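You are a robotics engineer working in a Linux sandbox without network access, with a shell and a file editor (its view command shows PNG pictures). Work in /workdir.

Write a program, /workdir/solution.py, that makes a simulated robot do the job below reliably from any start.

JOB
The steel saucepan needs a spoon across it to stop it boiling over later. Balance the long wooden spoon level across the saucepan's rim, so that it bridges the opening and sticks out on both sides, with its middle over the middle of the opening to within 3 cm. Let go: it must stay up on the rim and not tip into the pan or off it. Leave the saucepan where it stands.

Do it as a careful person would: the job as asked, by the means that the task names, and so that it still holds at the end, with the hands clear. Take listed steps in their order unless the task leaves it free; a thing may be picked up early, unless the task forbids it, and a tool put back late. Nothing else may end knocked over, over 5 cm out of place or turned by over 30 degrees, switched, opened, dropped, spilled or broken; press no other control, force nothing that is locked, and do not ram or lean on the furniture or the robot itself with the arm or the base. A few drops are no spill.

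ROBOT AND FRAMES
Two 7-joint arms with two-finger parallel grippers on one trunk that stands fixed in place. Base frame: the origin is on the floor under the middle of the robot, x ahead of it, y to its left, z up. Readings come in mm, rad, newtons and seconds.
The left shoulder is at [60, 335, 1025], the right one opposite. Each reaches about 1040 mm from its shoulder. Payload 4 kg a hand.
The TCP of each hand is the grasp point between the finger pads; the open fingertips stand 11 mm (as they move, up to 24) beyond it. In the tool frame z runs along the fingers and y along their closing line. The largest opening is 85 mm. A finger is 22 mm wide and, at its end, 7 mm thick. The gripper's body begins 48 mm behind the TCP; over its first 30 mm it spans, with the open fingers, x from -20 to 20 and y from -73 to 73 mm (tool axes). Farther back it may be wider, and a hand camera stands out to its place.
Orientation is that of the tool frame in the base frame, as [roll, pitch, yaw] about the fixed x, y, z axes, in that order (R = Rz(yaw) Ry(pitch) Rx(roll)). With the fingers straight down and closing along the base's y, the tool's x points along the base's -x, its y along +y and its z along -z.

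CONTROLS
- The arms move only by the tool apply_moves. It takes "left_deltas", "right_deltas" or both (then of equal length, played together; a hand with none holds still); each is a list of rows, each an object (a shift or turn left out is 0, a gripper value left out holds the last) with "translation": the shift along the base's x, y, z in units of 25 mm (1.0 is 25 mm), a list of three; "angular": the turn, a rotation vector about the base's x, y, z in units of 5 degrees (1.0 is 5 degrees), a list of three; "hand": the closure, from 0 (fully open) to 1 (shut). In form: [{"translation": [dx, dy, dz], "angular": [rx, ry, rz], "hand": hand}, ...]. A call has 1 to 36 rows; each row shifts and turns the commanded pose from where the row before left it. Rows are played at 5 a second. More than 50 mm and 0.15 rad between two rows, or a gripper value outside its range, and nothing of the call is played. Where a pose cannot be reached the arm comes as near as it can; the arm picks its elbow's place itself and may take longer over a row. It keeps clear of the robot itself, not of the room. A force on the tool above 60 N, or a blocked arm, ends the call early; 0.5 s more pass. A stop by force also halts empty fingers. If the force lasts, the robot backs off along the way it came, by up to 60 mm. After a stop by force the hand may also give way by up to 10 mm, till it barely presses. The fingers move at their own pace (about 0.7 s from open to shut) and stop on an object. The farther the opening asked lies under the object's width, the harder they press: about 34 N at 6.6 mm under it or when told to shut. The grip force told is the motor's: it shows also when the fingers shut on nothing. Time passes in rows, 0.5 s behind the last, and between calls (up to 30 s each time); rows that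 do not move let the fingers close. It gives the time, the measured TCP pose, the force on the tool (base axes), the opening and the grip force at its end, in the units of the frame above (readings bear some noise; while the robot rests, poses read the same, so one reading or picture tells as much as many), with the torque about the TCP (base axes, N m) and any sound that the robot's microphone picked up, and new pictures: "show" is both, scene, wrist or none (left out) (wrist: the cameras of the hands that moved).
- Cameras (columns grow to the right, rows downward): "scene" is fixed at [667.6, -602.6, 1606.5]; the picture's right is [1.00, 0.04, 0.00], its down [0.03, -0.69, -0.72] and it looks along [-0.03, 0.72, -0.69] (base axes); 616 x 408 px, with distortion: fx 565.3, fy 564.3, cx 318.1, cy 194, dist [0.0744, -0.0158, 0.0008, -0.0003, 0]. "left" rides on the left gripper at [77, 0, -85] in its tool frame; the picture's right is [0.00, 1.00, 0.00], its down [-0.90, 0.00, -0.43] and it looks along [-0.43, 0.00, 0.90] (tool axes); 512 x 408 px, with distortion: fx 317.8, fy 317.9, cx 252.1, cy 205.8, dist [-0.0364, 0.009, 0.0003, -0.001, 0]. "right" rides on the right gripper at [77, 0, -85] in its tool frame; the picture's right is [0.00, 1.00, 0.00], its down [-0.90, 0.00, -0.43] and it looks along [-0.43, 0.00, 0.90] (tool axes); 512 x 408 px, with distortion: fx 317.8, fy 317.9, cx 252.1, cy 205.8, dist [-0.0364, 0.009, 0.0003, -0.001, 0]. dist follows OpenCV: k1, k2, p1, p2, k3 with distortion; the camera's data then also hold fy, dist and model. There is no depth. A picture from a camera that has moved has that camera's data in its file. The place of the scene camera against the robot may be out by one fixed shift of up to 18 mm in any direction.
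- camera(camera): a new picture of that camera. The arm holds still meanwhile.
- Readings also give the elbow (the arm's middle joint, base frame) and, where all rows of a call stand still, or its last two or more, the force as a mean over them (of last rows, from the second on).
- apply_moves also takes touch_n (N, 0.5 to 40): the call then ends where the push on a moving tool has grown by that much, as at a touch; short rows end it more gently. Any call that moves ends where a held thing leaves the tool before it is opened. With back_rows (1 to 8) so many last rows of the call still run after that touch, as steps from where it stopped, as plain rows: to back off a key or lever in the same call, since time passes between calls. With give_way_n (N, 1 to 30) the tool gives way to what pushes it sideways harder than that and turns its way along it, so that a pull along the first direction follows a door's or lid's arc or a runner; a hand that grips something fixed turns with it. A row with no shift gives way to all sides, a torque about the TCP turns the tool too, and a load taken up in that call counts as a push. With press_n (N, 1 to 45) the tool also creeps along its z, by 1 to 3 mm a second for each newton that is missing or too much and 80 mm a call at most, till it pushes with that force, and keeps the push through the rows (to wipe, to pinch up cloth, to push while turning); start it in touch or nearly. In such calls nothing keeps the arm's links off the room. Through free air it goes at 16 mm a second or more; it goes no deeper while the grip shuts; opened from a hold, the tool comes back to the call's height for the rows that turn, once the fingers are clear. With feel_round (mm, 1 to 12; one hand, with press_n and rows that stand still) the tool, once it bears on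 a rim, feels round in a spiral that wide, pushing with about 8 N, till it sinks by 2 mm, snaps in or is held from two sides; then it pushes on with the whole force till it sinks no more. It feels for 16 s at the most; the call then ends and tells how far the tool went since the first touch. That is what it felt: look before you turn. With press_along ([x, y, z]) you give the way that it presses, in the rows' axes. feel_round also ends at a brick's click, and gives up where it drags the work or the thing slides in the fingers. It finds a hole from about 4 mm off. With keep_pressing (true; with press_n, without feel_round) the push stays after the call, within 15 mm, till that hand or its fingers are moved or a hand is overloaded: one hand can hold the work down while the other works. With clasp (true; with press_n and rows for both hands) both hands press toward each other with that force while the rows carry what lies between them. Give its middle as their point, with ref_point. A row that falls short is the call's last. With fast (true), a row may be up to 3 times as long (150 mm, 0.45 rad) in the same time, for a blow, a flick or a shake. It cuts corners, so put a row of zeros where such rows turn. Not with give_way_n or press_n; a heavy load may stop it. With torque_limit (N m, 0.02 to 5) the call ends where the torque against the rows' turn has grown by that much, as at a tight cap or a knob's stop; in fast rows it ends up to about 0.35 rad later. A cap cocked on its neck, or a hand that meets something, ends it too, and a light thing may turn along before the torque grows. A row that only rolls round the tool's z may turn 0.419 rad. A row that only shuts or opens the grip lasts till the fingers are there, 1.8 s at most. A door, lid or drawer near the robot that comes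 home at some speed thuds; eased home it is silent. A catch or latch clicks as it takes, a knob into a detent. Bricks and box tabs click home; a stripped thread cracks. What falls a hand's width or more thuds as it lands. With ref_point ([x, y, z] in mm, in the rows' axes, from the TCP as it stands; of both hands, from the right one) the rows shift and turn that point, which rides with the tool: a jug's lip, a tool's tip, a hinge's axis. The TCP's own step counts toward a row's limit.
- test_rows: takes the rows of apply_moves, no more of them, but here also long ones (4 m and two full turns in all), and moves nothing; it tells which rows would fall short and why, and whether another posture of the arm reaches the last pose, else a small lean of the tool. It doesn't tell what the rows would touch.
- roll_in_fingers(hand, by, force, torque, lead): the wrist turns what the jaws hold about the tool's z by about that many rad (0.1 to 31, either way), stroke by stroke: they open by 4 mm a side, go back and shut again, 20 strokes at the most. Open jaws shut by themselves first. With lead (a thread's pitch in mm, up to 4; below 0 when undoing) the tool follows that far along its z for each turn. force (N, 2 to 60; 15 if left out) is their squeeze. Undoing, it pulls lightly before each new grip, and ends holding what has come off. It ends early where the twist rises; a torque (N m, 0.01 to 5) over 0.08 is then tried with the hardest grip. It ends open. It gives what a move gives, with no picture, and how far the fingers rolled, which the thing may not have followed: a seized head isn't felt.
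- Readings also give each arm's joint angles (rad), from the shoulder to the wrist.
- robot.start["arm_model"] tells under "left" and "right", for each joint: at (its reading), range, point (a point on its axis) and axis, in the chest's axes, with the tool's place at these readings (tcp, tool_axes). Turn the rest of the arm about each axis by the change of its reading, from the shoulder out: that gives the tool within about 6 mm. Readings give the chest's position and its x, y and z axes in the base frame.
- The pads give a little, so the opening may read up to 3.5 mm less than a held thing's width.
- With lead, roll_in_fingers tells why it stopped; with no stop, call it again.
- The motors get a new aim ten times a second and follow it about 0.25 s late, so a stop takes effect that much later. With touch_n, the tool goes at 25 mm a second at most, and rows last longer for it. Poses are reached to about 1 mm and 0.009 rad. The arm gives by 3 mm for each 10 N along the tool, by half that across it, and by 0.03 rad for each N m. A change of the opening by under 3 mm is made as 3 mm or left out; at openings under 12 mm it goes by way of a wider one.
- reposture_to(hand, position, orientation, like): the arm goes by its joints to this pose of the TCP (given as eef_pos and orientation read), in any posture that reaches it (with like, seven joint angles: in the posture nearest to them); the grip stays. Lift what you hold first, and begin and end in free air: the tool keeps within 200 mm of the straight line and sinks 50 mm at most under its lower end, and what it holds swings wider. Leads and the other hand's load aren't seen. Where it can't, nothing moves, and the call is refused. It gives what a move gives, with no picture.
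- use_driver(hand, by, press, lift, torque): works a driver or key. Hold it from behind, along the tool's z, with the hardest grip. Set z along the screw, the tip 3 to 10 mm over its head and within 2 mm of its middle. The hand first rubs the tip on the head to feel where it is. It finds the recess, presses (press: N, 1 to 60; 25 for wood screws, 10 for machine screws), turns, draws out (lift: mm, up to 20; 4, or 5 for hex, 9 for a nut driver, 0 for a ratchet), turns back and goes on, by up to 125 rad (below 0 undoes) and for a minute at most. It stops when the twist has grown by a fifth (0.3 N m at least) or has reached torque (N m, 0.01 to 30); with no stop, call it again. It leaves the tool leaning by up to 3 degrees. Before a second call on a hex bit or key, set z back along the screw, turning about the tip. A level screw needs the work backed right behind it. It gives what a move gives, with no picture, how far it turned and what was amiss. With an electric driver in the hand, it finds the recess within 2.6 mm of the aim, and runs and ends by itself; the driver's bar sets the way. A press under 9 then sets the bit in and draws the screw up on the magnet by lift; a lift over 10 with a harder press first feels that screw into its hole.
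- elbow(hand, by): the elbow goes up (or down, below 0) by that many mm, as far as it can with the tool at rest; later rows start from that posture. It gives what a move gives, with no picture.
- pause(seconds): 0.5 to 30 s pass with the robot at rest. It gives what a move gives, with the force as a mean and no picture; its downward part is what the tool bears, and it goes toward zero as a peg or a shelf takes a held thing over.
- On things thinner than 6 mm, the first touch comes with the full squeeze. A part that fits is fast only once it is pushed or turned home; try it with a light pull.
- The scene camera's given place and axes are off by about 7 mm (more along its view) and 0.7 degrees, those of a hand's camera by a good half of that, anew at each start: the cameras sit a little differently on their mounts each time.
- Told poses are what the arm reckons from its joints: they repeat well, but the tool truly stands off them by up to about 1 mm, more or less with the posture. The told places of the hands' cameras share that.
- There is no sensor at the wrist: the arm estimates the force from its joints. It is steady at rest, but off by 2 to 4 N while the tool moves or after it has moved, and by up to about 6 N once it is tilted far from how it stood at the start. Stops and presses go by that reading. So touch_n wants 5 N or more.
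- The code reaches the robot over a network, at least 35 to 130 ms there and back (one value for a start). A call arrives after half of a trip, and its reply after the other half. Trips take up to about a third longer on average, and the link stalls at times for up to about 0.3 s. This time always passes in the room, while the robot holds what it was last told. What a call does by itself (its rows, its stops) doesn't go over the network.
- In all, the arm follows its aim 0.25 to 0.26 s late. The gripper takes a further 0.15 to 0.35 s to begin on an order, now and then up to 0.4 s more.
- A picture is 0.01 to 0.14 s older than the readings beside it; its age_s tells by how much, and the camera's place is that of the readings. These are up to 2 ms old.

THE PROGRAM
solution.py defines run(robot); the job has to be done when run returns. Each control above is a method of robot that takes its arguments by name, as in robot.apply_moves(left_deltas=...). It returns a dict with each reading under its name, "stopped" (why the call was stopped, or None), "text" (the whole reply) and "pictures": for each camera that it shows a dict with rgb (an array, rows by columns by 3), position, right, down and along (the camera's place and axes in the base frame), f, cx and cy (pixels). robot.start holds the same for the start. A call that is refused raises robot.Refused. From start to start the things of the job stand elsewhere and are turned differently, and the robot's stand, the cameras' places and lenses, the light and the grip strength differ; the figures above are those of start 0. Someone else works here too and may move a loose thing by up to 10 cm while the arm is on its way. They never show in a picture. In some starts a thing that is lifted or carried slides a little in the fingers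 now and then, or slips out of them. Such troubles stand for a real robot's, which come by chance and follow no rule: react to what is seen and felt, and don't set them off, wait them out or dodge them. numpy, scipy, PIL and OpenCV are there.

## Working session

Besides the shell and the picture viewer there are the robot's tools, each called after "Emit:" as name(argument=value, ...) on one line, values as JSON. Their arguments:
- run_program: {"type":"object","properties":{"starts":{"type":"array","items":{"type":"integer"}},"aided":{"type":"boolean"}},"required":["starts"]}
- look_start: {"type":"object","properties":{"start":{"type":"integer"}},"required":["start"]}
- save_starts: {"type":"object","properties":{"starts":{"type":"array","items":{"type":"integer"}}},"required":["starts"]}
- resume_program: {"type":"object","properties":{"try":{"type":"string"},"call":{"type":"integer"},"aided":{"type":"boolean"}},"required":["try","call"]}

Start 0 reads:
time_s: 0.0
left_eef_pos: [436.9, 143.1, 1130.5]
left_orientation: [-3.14, 0.0, -3.142]
left_ft_force: [0.0, 0.0, 0.0]
left_moment: [0.0, 0.0, 0.0]
left_width: 85.1
left_grip_force: 0.0
left_joint angles: [0.038, 0.311, -0.614, 1.274, 0.176, 1.609, 2.52]
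left_elbow: [185.2, 332.0, 1425.8]
right_eef_pos: [399.1, -228.1, 1130.2]
right_orientation: [-3.14, 0.0, -3.14]
right_ft_force: [0.0, 0.0, 0.0]
right_moment: [0.0, 0.0, 0.0]
right_width: 85.1
right_grip_force: 0.0
right_joint angles: [-0.529, 0.195, -1.007, 1.464, 0.166, 1.573, 2.672]
right_elbow: [121.9, -376.1, 1439.1]
chest position: [-0.0, -0.0, 1024.8]
chest axes: [[1.0, 0.0, 0.0], [0.0, 1.0, 0.0], [0.0, 0.0, 1.0]]
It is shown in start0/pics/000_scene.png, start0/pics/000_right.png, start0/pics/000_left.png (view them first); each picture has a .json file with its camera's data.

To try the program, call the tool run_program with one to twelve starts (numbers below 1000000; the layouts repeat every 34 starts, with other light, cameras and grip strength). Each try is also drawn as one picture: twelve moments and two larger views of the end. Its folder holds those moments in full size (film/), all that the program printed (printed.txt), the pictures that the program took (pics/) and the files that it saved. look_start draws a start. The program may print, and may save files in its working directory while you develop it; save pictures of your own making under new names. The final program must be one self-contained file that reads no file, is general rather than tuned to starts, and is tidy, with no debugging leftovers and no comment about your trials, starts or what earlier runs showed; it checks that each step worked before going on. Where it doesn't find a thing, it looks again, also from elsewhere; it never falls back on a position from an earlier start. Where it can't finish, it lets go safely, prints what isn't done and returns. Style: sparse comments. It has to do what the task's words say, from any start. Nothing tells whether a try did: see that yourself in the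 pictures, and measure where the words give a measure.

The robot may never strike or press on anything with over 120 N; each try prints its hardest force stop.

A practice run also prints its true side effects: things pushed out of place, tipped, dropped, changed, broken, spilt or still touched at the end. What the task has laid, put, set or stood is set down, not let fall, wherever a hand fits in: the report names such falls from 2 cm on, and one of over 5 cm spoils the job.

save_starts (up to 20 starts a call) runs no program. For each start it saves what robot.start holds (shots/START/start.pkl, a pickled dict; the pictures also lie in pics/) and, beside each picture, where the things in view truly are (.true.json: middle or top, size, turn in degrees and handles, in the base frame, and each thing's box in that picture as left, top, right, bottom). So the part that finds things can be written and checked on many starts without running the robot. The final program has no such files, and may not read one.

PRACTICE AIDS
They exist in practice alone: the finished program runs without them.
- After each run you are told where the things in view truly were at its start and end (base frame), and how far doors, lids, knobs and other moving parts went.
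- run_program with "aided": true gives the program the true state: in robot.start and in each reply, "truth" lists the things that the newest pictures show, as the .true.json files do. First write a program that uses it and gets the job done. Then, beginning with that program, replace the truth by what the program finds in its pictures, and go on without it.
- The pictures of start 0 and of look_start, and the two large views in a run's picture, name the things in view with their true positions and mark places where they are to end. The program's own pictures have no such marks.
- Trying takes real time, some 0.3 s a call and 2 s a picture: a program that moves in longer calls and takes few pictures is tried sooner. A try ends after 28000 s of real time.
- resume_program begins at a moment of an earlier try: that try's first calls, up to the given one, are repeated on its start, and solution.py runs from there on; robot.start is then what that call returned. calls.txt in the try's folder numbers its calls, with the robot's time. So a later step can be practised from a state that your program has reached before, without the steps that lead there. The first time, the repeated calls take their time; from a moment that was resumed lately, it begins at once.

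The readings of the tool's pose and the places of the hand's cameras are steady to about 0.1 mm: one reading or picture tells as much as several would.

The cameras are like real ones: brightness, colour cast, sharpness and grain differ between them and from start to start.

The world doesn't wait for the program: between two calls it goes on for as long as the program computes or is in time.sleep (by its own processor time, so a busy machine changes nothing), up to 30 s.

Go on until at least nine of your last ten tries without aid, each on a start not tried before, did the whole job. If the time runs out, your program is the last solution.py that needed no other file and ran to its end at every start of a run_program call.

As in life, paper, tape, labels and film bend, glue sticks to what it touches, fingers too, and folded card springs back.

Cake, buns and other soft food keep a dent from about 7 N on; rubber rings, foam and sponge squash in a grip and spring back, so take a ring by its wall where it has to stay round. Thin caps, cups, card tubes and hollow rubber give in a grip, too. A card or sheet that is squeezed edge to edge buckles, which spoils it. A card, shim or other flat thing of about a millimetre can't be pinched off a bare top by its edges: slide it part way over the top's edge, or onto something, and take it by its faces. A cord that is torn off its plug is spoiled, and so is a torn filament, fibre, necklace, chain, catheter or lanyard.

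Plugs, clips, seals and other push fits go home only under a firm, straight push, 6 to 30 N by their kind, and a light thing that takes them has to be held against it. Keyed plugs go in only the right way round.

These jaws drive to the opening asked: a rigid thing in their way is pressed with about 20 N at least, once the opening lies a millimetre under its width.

```bash
cd /workdir; ls -laR . | head -50; cat start0/pics/*.json
```

```text
.:
total 16
drwxr-xr-x  4 agent agent 4096 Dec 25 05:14 .
drwxr-xr-x 22 root  root  4096 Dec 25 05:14 ..
drwxr-xr-x  2 agent agent 4096 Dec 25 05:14 pics
drwxr-xr-x  3 agent agent 4096 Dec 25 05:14 start0

./pics:
total 8
drwxr-xr-x 2 agent agent 4096 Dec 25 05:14 .
drwxr-xr-x 4 agent agent 4096 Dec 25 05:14 ..

./start0:
total 12
drwxr-xr-x 3 agent agent 4096 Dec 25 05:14 .
drwxr-xr-x 4 agent agent 4096 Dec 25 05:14 ..
drwxr-xr-x 2 agent agent 4096 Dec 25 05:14 pics

./start0/pics:
total 856
drwxr-xr-x 2 agent agent   4096 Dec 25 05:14 .
drwxr-xr-x 3 agent agent   4096 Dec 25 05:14 ..
-rw-r--r-- 1 agent agent    271 Jan  1  1970 000_left.json
-rw-r--r-- 1 agent agent 289384 Jan  1  1970 000_left.png
-rw-r--r-- 1 agent agent    272 Jan  1  1970 000_right.json
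-rw-r--r-- 1 agent agent 227283 Jan  1  1970 000_right.png
-rw-r--r-- 1 agent agent    274 Jan  1  1970 000_scene.json
-rw-r--r-- 1 agent agent 335408 Jan  1  1970 000_scene.png
{"position": [359.7, 143.0, 1215.3], "right": [0.0003, 1.0, -0.0023], "down": [0.9029, 0.0007, 0.4301], "along": [0.4301, -0.0022, -0.9029], "f": 317.8, "cx": 252.1, "cy": 205.8, "fy": 317.9, "dist": [-0.0364, 0.009, 0.0003, -0.001, 0], "model": "radial", "age_s": 0.019}{"position": [322.8, -228.0, 1214.7], "right": [-0.001, 1.0, -0.0023], "down": [0.9029, 0.0019, 0.4298], "along": [0.4298, -0.0016, -0.9029], "f": 317.8, "cx": 252.1, "cy": 205.8, "fy": 317.9, "dist": [-0.0364, 0.009, 0.0003, -0.001, 0], "model": "radial", "age_s": 0.041}{"position": [667.6, -602.6, 1606.5], "right": [0.9991, 0.0435, 0.0], "down": [0.0301, -0.6902, -0.723], "along": [-0.0315, 0.7223, -0.6909], "f": 565.3, "cx": 318.1, "cy": 194.0, "fy": 564.3, "dist": [0.0744, -0.0158, 0.0008, -0.0003, 0], "model": "radial", "age_s": 0.077}
```

View /workdir/start0/pics/000_scene.png

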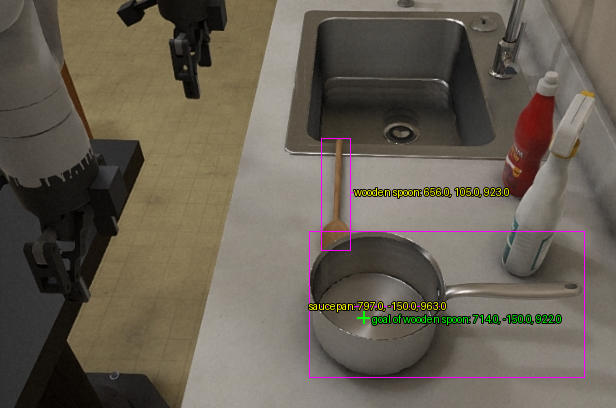

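View /workdir/start0/pics/000_right.png

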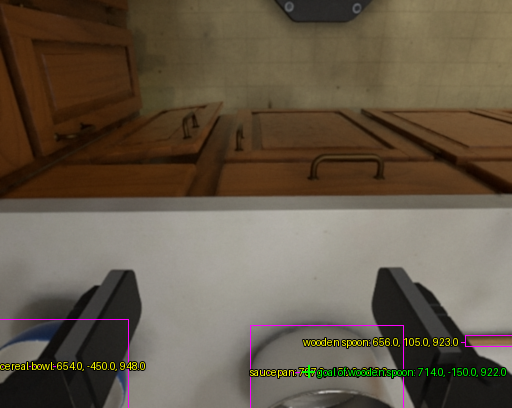

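View /workdir/start0/pics/000_left.png

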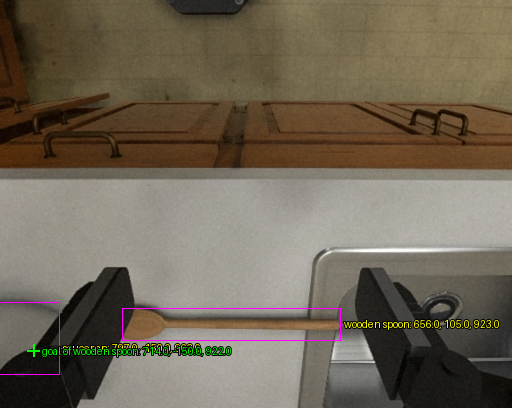

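Emit:
save_starts(starts=[0,1,2,3,4,5,6,7,8,9,10,11,12,13,14,15,16,17,18,19])

```text
shots/0: start.pkl, pics/000_scene.true.json, pics/000_right.true.json, pics/000_left.true.json
shots/1: start.pkl, pics/000_scene.true.json, pics/000_right.true.json, pics/000_left.true.json
shots/2: start.pkl, pics/000_scene.true.json, pics/000_right.true.json, pics/000_left.true.json
shots/3: start.pkl, pics/000_scene.true.json, pics/000_right.true.json, pics/000_left.true.json
shots/4: start.pkl, pics/000_scene.true.json, pics/000_right.true.json, pics/000_left.true.json
shots/5: start.pkl, pics/000_scene.true.json, pics/000_right.true.json, pics/000_left.true.json
shots/6: start.pkl, pics/000_scene.true.json, pics/000_right.true.json, pics/000_left.true.json
shots/7: start.pkl, pics/000_scene.true.json, pics/000_right.true.json, pics/000_left.true.json
shots/8: start.pkl, pics/000_scene.true.json, pics/000_right.true.json, pics/000_left.true.json
shots/9: start.pkl, pics/000_scene.true.json, pics/000_right.true.json, pics/000_left.true.json
shots/10: start.pkl, pics/000_scene.true.json, pics/000_right.true.json, pics/000_left.true.json
shots/11: start.pkl, pics/000_scene.true.json, pics/000_right.true.json, pics/000_left.true.json
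shots/12: start.pkl, pics/000_scene.true.json, pics/000_right.true.json, pics/000_left.true.json
shots/13: start.pkl, pics/000_scene.true.json, pics/000_right.true.json, pics/000_left.true.json
shots/14: start.pkl, pics/000_scene.true.json, pics/000_right.true.json, pics/000_left.true.json
shots/15: start.pkl, pics/000_scene.true.json, pics/000_right.true.json, pics/000_left.true.json
shots/16: start.pkl, pics/000_scene.true.json, pics/000_right.true.json, pics/000_left.true.json
shots/17: start.pkl, pics/000_scene.true.json, pics/000_right.true.json, pics/000_left.true.json
shots/18: start.pkl, pics/000_scene.true.json, pics/000_right.true.json, pics/000_left.true.json
shots/19: start.pkl, pics/000_scene.true.json, pics/000_right.true.json, pics/000_left.true.json
```

Emit:
save_starts(starts=[20,21,22,23,24,25,26,27,28,29,30,31,32,33])

```text
shots/20: start.pkl, pics/000_scene.true.json, pics/000_right.true.json, pics/000_left.true.json
shots/21: start.pkl, pics/000_scene.true.json, pics/000_right.true.json, pics/000_left.true.json
shots/22: start.pkl, pics/000_scene.true.json, pics/000_right.true.json, pics/000_left.true.json
shots/23: start.pkl, pics/000_scene.true.json, pics/000_right.true.json, pics/000_left.true.json
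shots/24: start.pkl, pics/000_scene.true.json, pics/000_right.true.json, pics/000_left.true.json
shots/25: start.pkl, pics/000_scene.true.json, pics/000_right.true.json, pics/000_left.true.json
shots/26: start.pkl, pics/000_scene.true.json, pics/000_right.true.json, pics/000_left.true.json
shots/27: start.pkl, pics/000_scene.true.json, pics/000_right.true.json, pics/000_left.true.json
shots/28: start.pkl, pics/000_scene.true.json, pics/000_right.true.json, pics/000_left.true.json
shots/29: start.pkl, pics/000_scene.true.json, pics/000_right.true.json, pics/000_left.true.json
shots/30: start.pkl, pics/000_scene.true.json, pics/000_right.true.json, pics/000_left.true.json
shots/31: start.pkl, pics/000_scene.true.json, pics/000_right.true.json, pics/000_left.true.json
shots/32: start.pkl, pics/000_scene.true.json, pics/000_right.true.json, pics/000_left.true.json
shots/33: start.pkl, pics/000_scene.true.json, pics/000_right.true.json, pics/000_left.true.json
```

```bash
cd /workdir; ls shots/0 shots/0/pics; cat shots/0/pics/*.true.json; python -c "
import pickle
s=pickle.load(open('shots/0/start.pkl','rb'))
for k,v in s.items():
    if k=='pictures':
        for c,p in v.items(): print(c,{a:(b if a!='rgb' else b.shape) for a,b in p.items()})
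    else: print(k,v)
"; nproc; python -V; pip list 2>/dev/null
```

```text
shots/0:
pics
start.pkl

shots/0/pics:
000_left.json
000_left.png
000_left.true.json
000_right.json
000_right.png
000_right.true.json
000_scene.json
000_scene.png
000_scene.true.json
{"time_s": 0.0, "things": [{"name": "wooden spoon", "centre": [656.0, 105.0, 923.0], "size": [299.0, 48.0, 16.0], "yaw": -90.0, "tilt": 1, "foot_top_z": [913.0, 933.0], "handles": [[656.0, 164.0, 922.0]], "box": [122, 308, 340, 340]}, {"name": "saucepan", "centre": [797.0, -150.0, 963.0], "size": [344.0, 178.0, 97.0], "yaw": 0.0, "tilt": 0, "foot_top_z": [914.0, 1011.0], "handles": [[907.0, -150.0, 999.0]], "box": [-12, 302, 59, 374]}, {"name": "cereal bowl", "centre": [654.0, -450.0, 948.0], "size": [150.0, 148.0, 68.0], "yaw": -180.0, "tilt": 0, "foot_top_z": [914.0, 982.0]}]}{"time_s": 0.0, "things": [{"name": "wooden spoon", "centre": [656.0, 105.0, 923.0], "size": [299.0, 48.0, 16.0], "yaw": -90.0, "tilt": 1, "foot_top_z": [913.0, 933.0], "handles": [[656.0, 164.0, 922.0]], "box": [465, 335, 514, 346]}, {"name": "saucepan", "centre": [797.0, -150.0, 963.0], "size": [344.0, 178.0, 97.0], "yaw": 0.0, "tilt": 0, "foot_top_z": [914.0, 1011.0], "handles": [[907.0, -150.0, 999.0]], "box": [250, 325, 403, 418]}, {"name": "cereal bowl", "centre": [654.0, -450.0, 948.0], "size": [150.0, 148.0, 68.0], "yaw": -180.0, "tilt": 0, "foot_top_z": [914.0, 982.0], "box": [-12, 319, 128, 418]}]}{"time_s": 0.0, "things": [{"name": "wooden spoon", "centre": [656.0, 105.0, 923.0], "size": [299.0, 48.0, 16.0], "yaw": -90.0, "tilt": 1, "foot_top_z": [913.0, 933.0], "handles": [[656.0, 164.0, 922.0]], "box": [321, 138, 350, 250]}, {"name": "saucepan", "centre": [797.0, -150.0, 963.0], "size": [344.0, 178.0, 97.0], "yaw": 0.0, "tilt": 0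, "foot_top_z": [914.0, 1011.0], "handles": [[907.0, -150.0, 999.0]], "box": [309, 231, 584, 377]}, {"name": "cereal bowl", "centre": [654.0, -450.0, 948.0], "size": [150.0, 148.0, 68.0], "yaw": -180.0, "tilt": 0, "foot_top_z": [914.0, 982.0]}]}stopped None
text time_s: 0.0
left_eef_pos: [436.9, 143.1, 1130.5]
left_orientation: [-3.14, 0.0, -3.142]
left_ft_force: [0.0, 0.0, 0.0]
left_moment: [0.0, 0.0, 0.0]
left_width: 85.1
left_grip_force: 0.0
left_joint angles: [0.038, 0.311, -0.614, 1.274, 0.176, 1.609, 2.52]
left_elbow: [185.2, 332.0, 1425.8]
right_eef_pos: [399.1, -228.1, 1130.2]
right_orientation: [-3.14, 0.0, -3.14]
right_ft_force: [0.0, 0.0, 0.0]
right_moment: [0.0, 0.0, 0.0]
right_width: 85.1
right_grip_force: 0.0
right_joint angles: [-0.529, 0.195, -1.007, 1.464, 0.166, 1.573, 2.672]
right_elbow: [121.9, -376.1, 1439.1]
chest position: [-0.0, -0.0, 1024.8]
chest axes: [[1.0, 0.0, 0.0], [0.0, 1.0, 0.0], [0.0, 0.0, 1.0]]
time_s 0.0
left_eef_pos [436.9, 143.1, 1130.5]
left_orientation [-3.14, 0.0, -3.142]
left_ft_force [0.0, 0.0, 0.0]
left_moment [0.0, 0.0, 0.0]
left_width 85.1
left_grip_force 0.0
left_joint angles [0.038, 0.311, -0.614, 1.274, 0.176, 1.609, 2.52]
left_elbow [185.2, 332.0, 1425.8]
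right_eef_pos [399.1, -228.1, 1130.2]
right_orientation [-3.14, 0.0, -3.14]
right_ft_force [0.0, 0.0, 0.0]
right_moment [0.0, 0.0, 0.0]
right_width 85.1
right_grip_force 0.0
right_joint angles [-0.529, 0.195, -1.007, 1.464, 0.166, 1.573, 2.672]
right_elbow [121.9, -376.1, 1439.1]
chest position [-0.0, -0.0, 1024.8]
chest axes [[1.0, 0.0, 0.0], [0.0, 1.0, 0.0], [0.0, 0.0, 1.0]]
scene {'position': array([ 667.6, -602.6, 1606.5]), 'right': array([0.9991, 0.0435, 0.    ]), 'down': array([ 0.0301, -0.6902, -0.723 ]), 'along': array([-0.0315,  0.7223, -0.6909]), 'f': 565.3, 'cx': 318.1, 'cy': 194.0, 'fy': 564.3, 'dist': array([ 0.0744, -0.0158,  0.0008, -0.0003,  0.    ]), 'model': 'radial', 'age_s': 0.077, 'rgb': (408, 616, 3)}
right {'position': array([ 322.8, -228. , 1214.7]), 'right': array([-0.001 ,  1.    , -0.0023]), 'down': array([0.9029, 0.0019, 0.4298]), 'along': array([ 0.4298, -0.0016, -0.9029]), 'f': 317.8, 'cx': 252.1, 'cy': 205.8, 'fy': 317.9, 'dist': array([-0.0364,  0.009 ,  0.0003, -0.001 ,  0.    ]), 'model': 'radial', 'age_s': 0.041, 'rgb': (408, 512, 3)}
left {'position': array([ 359.7,  143. , 1215.3]), 'right': array([ 3.0e-04,  1.0e+00, -2.3e-03]), 'down': array([9.029e-01, 7.000e-04, 4.301e-01]), 'along': array([ 0.4301, -0.0022, -0.9029]), 'f': 317.8, 'cx': 252.1, 'cy': 205.8, 'fy': 317.9, 'dist': array([-0.0364,  0.009 ,  0.0003, -0.001 ,  0.    ]), 'model': 'radial', 'age_s': 0.019, 'rgb': (408, 512, 3)}
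arm_model {'left': {'at': [0.0384, 0.31102, -0.61348, 1.27374, 0.17593, 1.60919, 2.51991], 'range': [[-3.05433, 3.05433], [-2.19911, 2.19911], [-3.05433, 3.05433], [0.03491, 2.53073], [-3.05433, 3.05433], [-2.04204, 2.04204], [-3.05433, 3.05433]], 'point': [[60.0, 330.0, -128.4], [60.2, 335.4, 0.0], [124.8, 339.3, 200.3], [185.5, 331.7, 401.7], [351.0, 205.3, 411.0], [436.9, 143.5, 415.2], [436.9, 143.0, 247.7]], 'axis': [[0.0, 0.0, -1.0], [0.0385, 0.9993, 0.0], [0.3059, -0.0118, 0.952], [0.5792, 0.7959, -0.1762], [0.8121, -0.5822, 0.0394], [0.5827, 0.8127, -0.0014], [0.0001, -0.0018, -1.0]], 'slides': [False, False, False, False, False, False, False], 'tcp': [436.9, 142.8, 105.7], 'tool_axes': [[-1.0, 0.0003, -0.0001], [0.0003, 1.0, -0.0018], [0.0001, -0.0018, -1.0]]}, 'right': {'at': [-0.52831, 0.196, -1.00688, 1.46503, 0.1665, 1.57167, 2.6728], 'range': [[-3.05433, 3.05433], [-2.19911, 2.19911], [-3.05433, 3.05433], [0.03491, 2.53073], [-3.05433, 3.05433], [-2.04204, 2.04204], [-3.05433, 3.05433]], 'point': [[60.0, -330.0, -128.4], [57.3, -334.6, 0.0], [89.4, -360.8, 206.4], [122.0, -375.8, 413.8], [305.0, -275.9, 414.8], [399.3, -227.8, 414.8], [399.3, -227.9, 247.4]], 'axis': [[0.0, 0.0, 1.0], [0.5041, 0.8636, 0.0], [-0.1681, 0.0981, -0.9809], [-0.4465, 0.8795, 0.1645], [-0.8917, -0.4527, -0.0001], [-0.4527, 0.8917, -0.0013], [0.0001, 0.0015, 1.0]], 'slides': [False, False, False, False, False, False, False], 'tcp': [399.2, -228.1, 105.3], 'tool_axes': [[-1.0, -0.001, 0.0001], [-0.001, 1.0, -0.0015], [-0.0001, -0.0015, -1.0]]}}
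2
Python 3.13.15
```

```bash
cd /workdir; mkdir -p mine; cat > sheet.py <<'E'
import pickle,sys,numpy as np,cv2
def sheet(ids,cam,name,cols=3):
    ims=[]
    for i in ids:
        s=pickle.load(open(f'shots/{i}/start.pkl','rb'))
        im=s['pictures'][cam]['rgb'][:,:,::-1].copy()
        cv2.putText(im,str(i),(5,25),0,0.9,(0,255,255),2)
        ims.append(im)
    while len(ims)%cols: ims.append(np.zeros_like(ims[0]))
    cv2.imwrite(name,np.vstack([np.hstack(ims[r:r+cols]) for r in range(0,len(ims),cols)]))
if __name__=='__main__':
    for k in range(4): sheet(range(9*k,min(34,9*k+9)),'scene',f'mine/scene{k}.png')
E
python sheet.py
```

```text
(no output)
```

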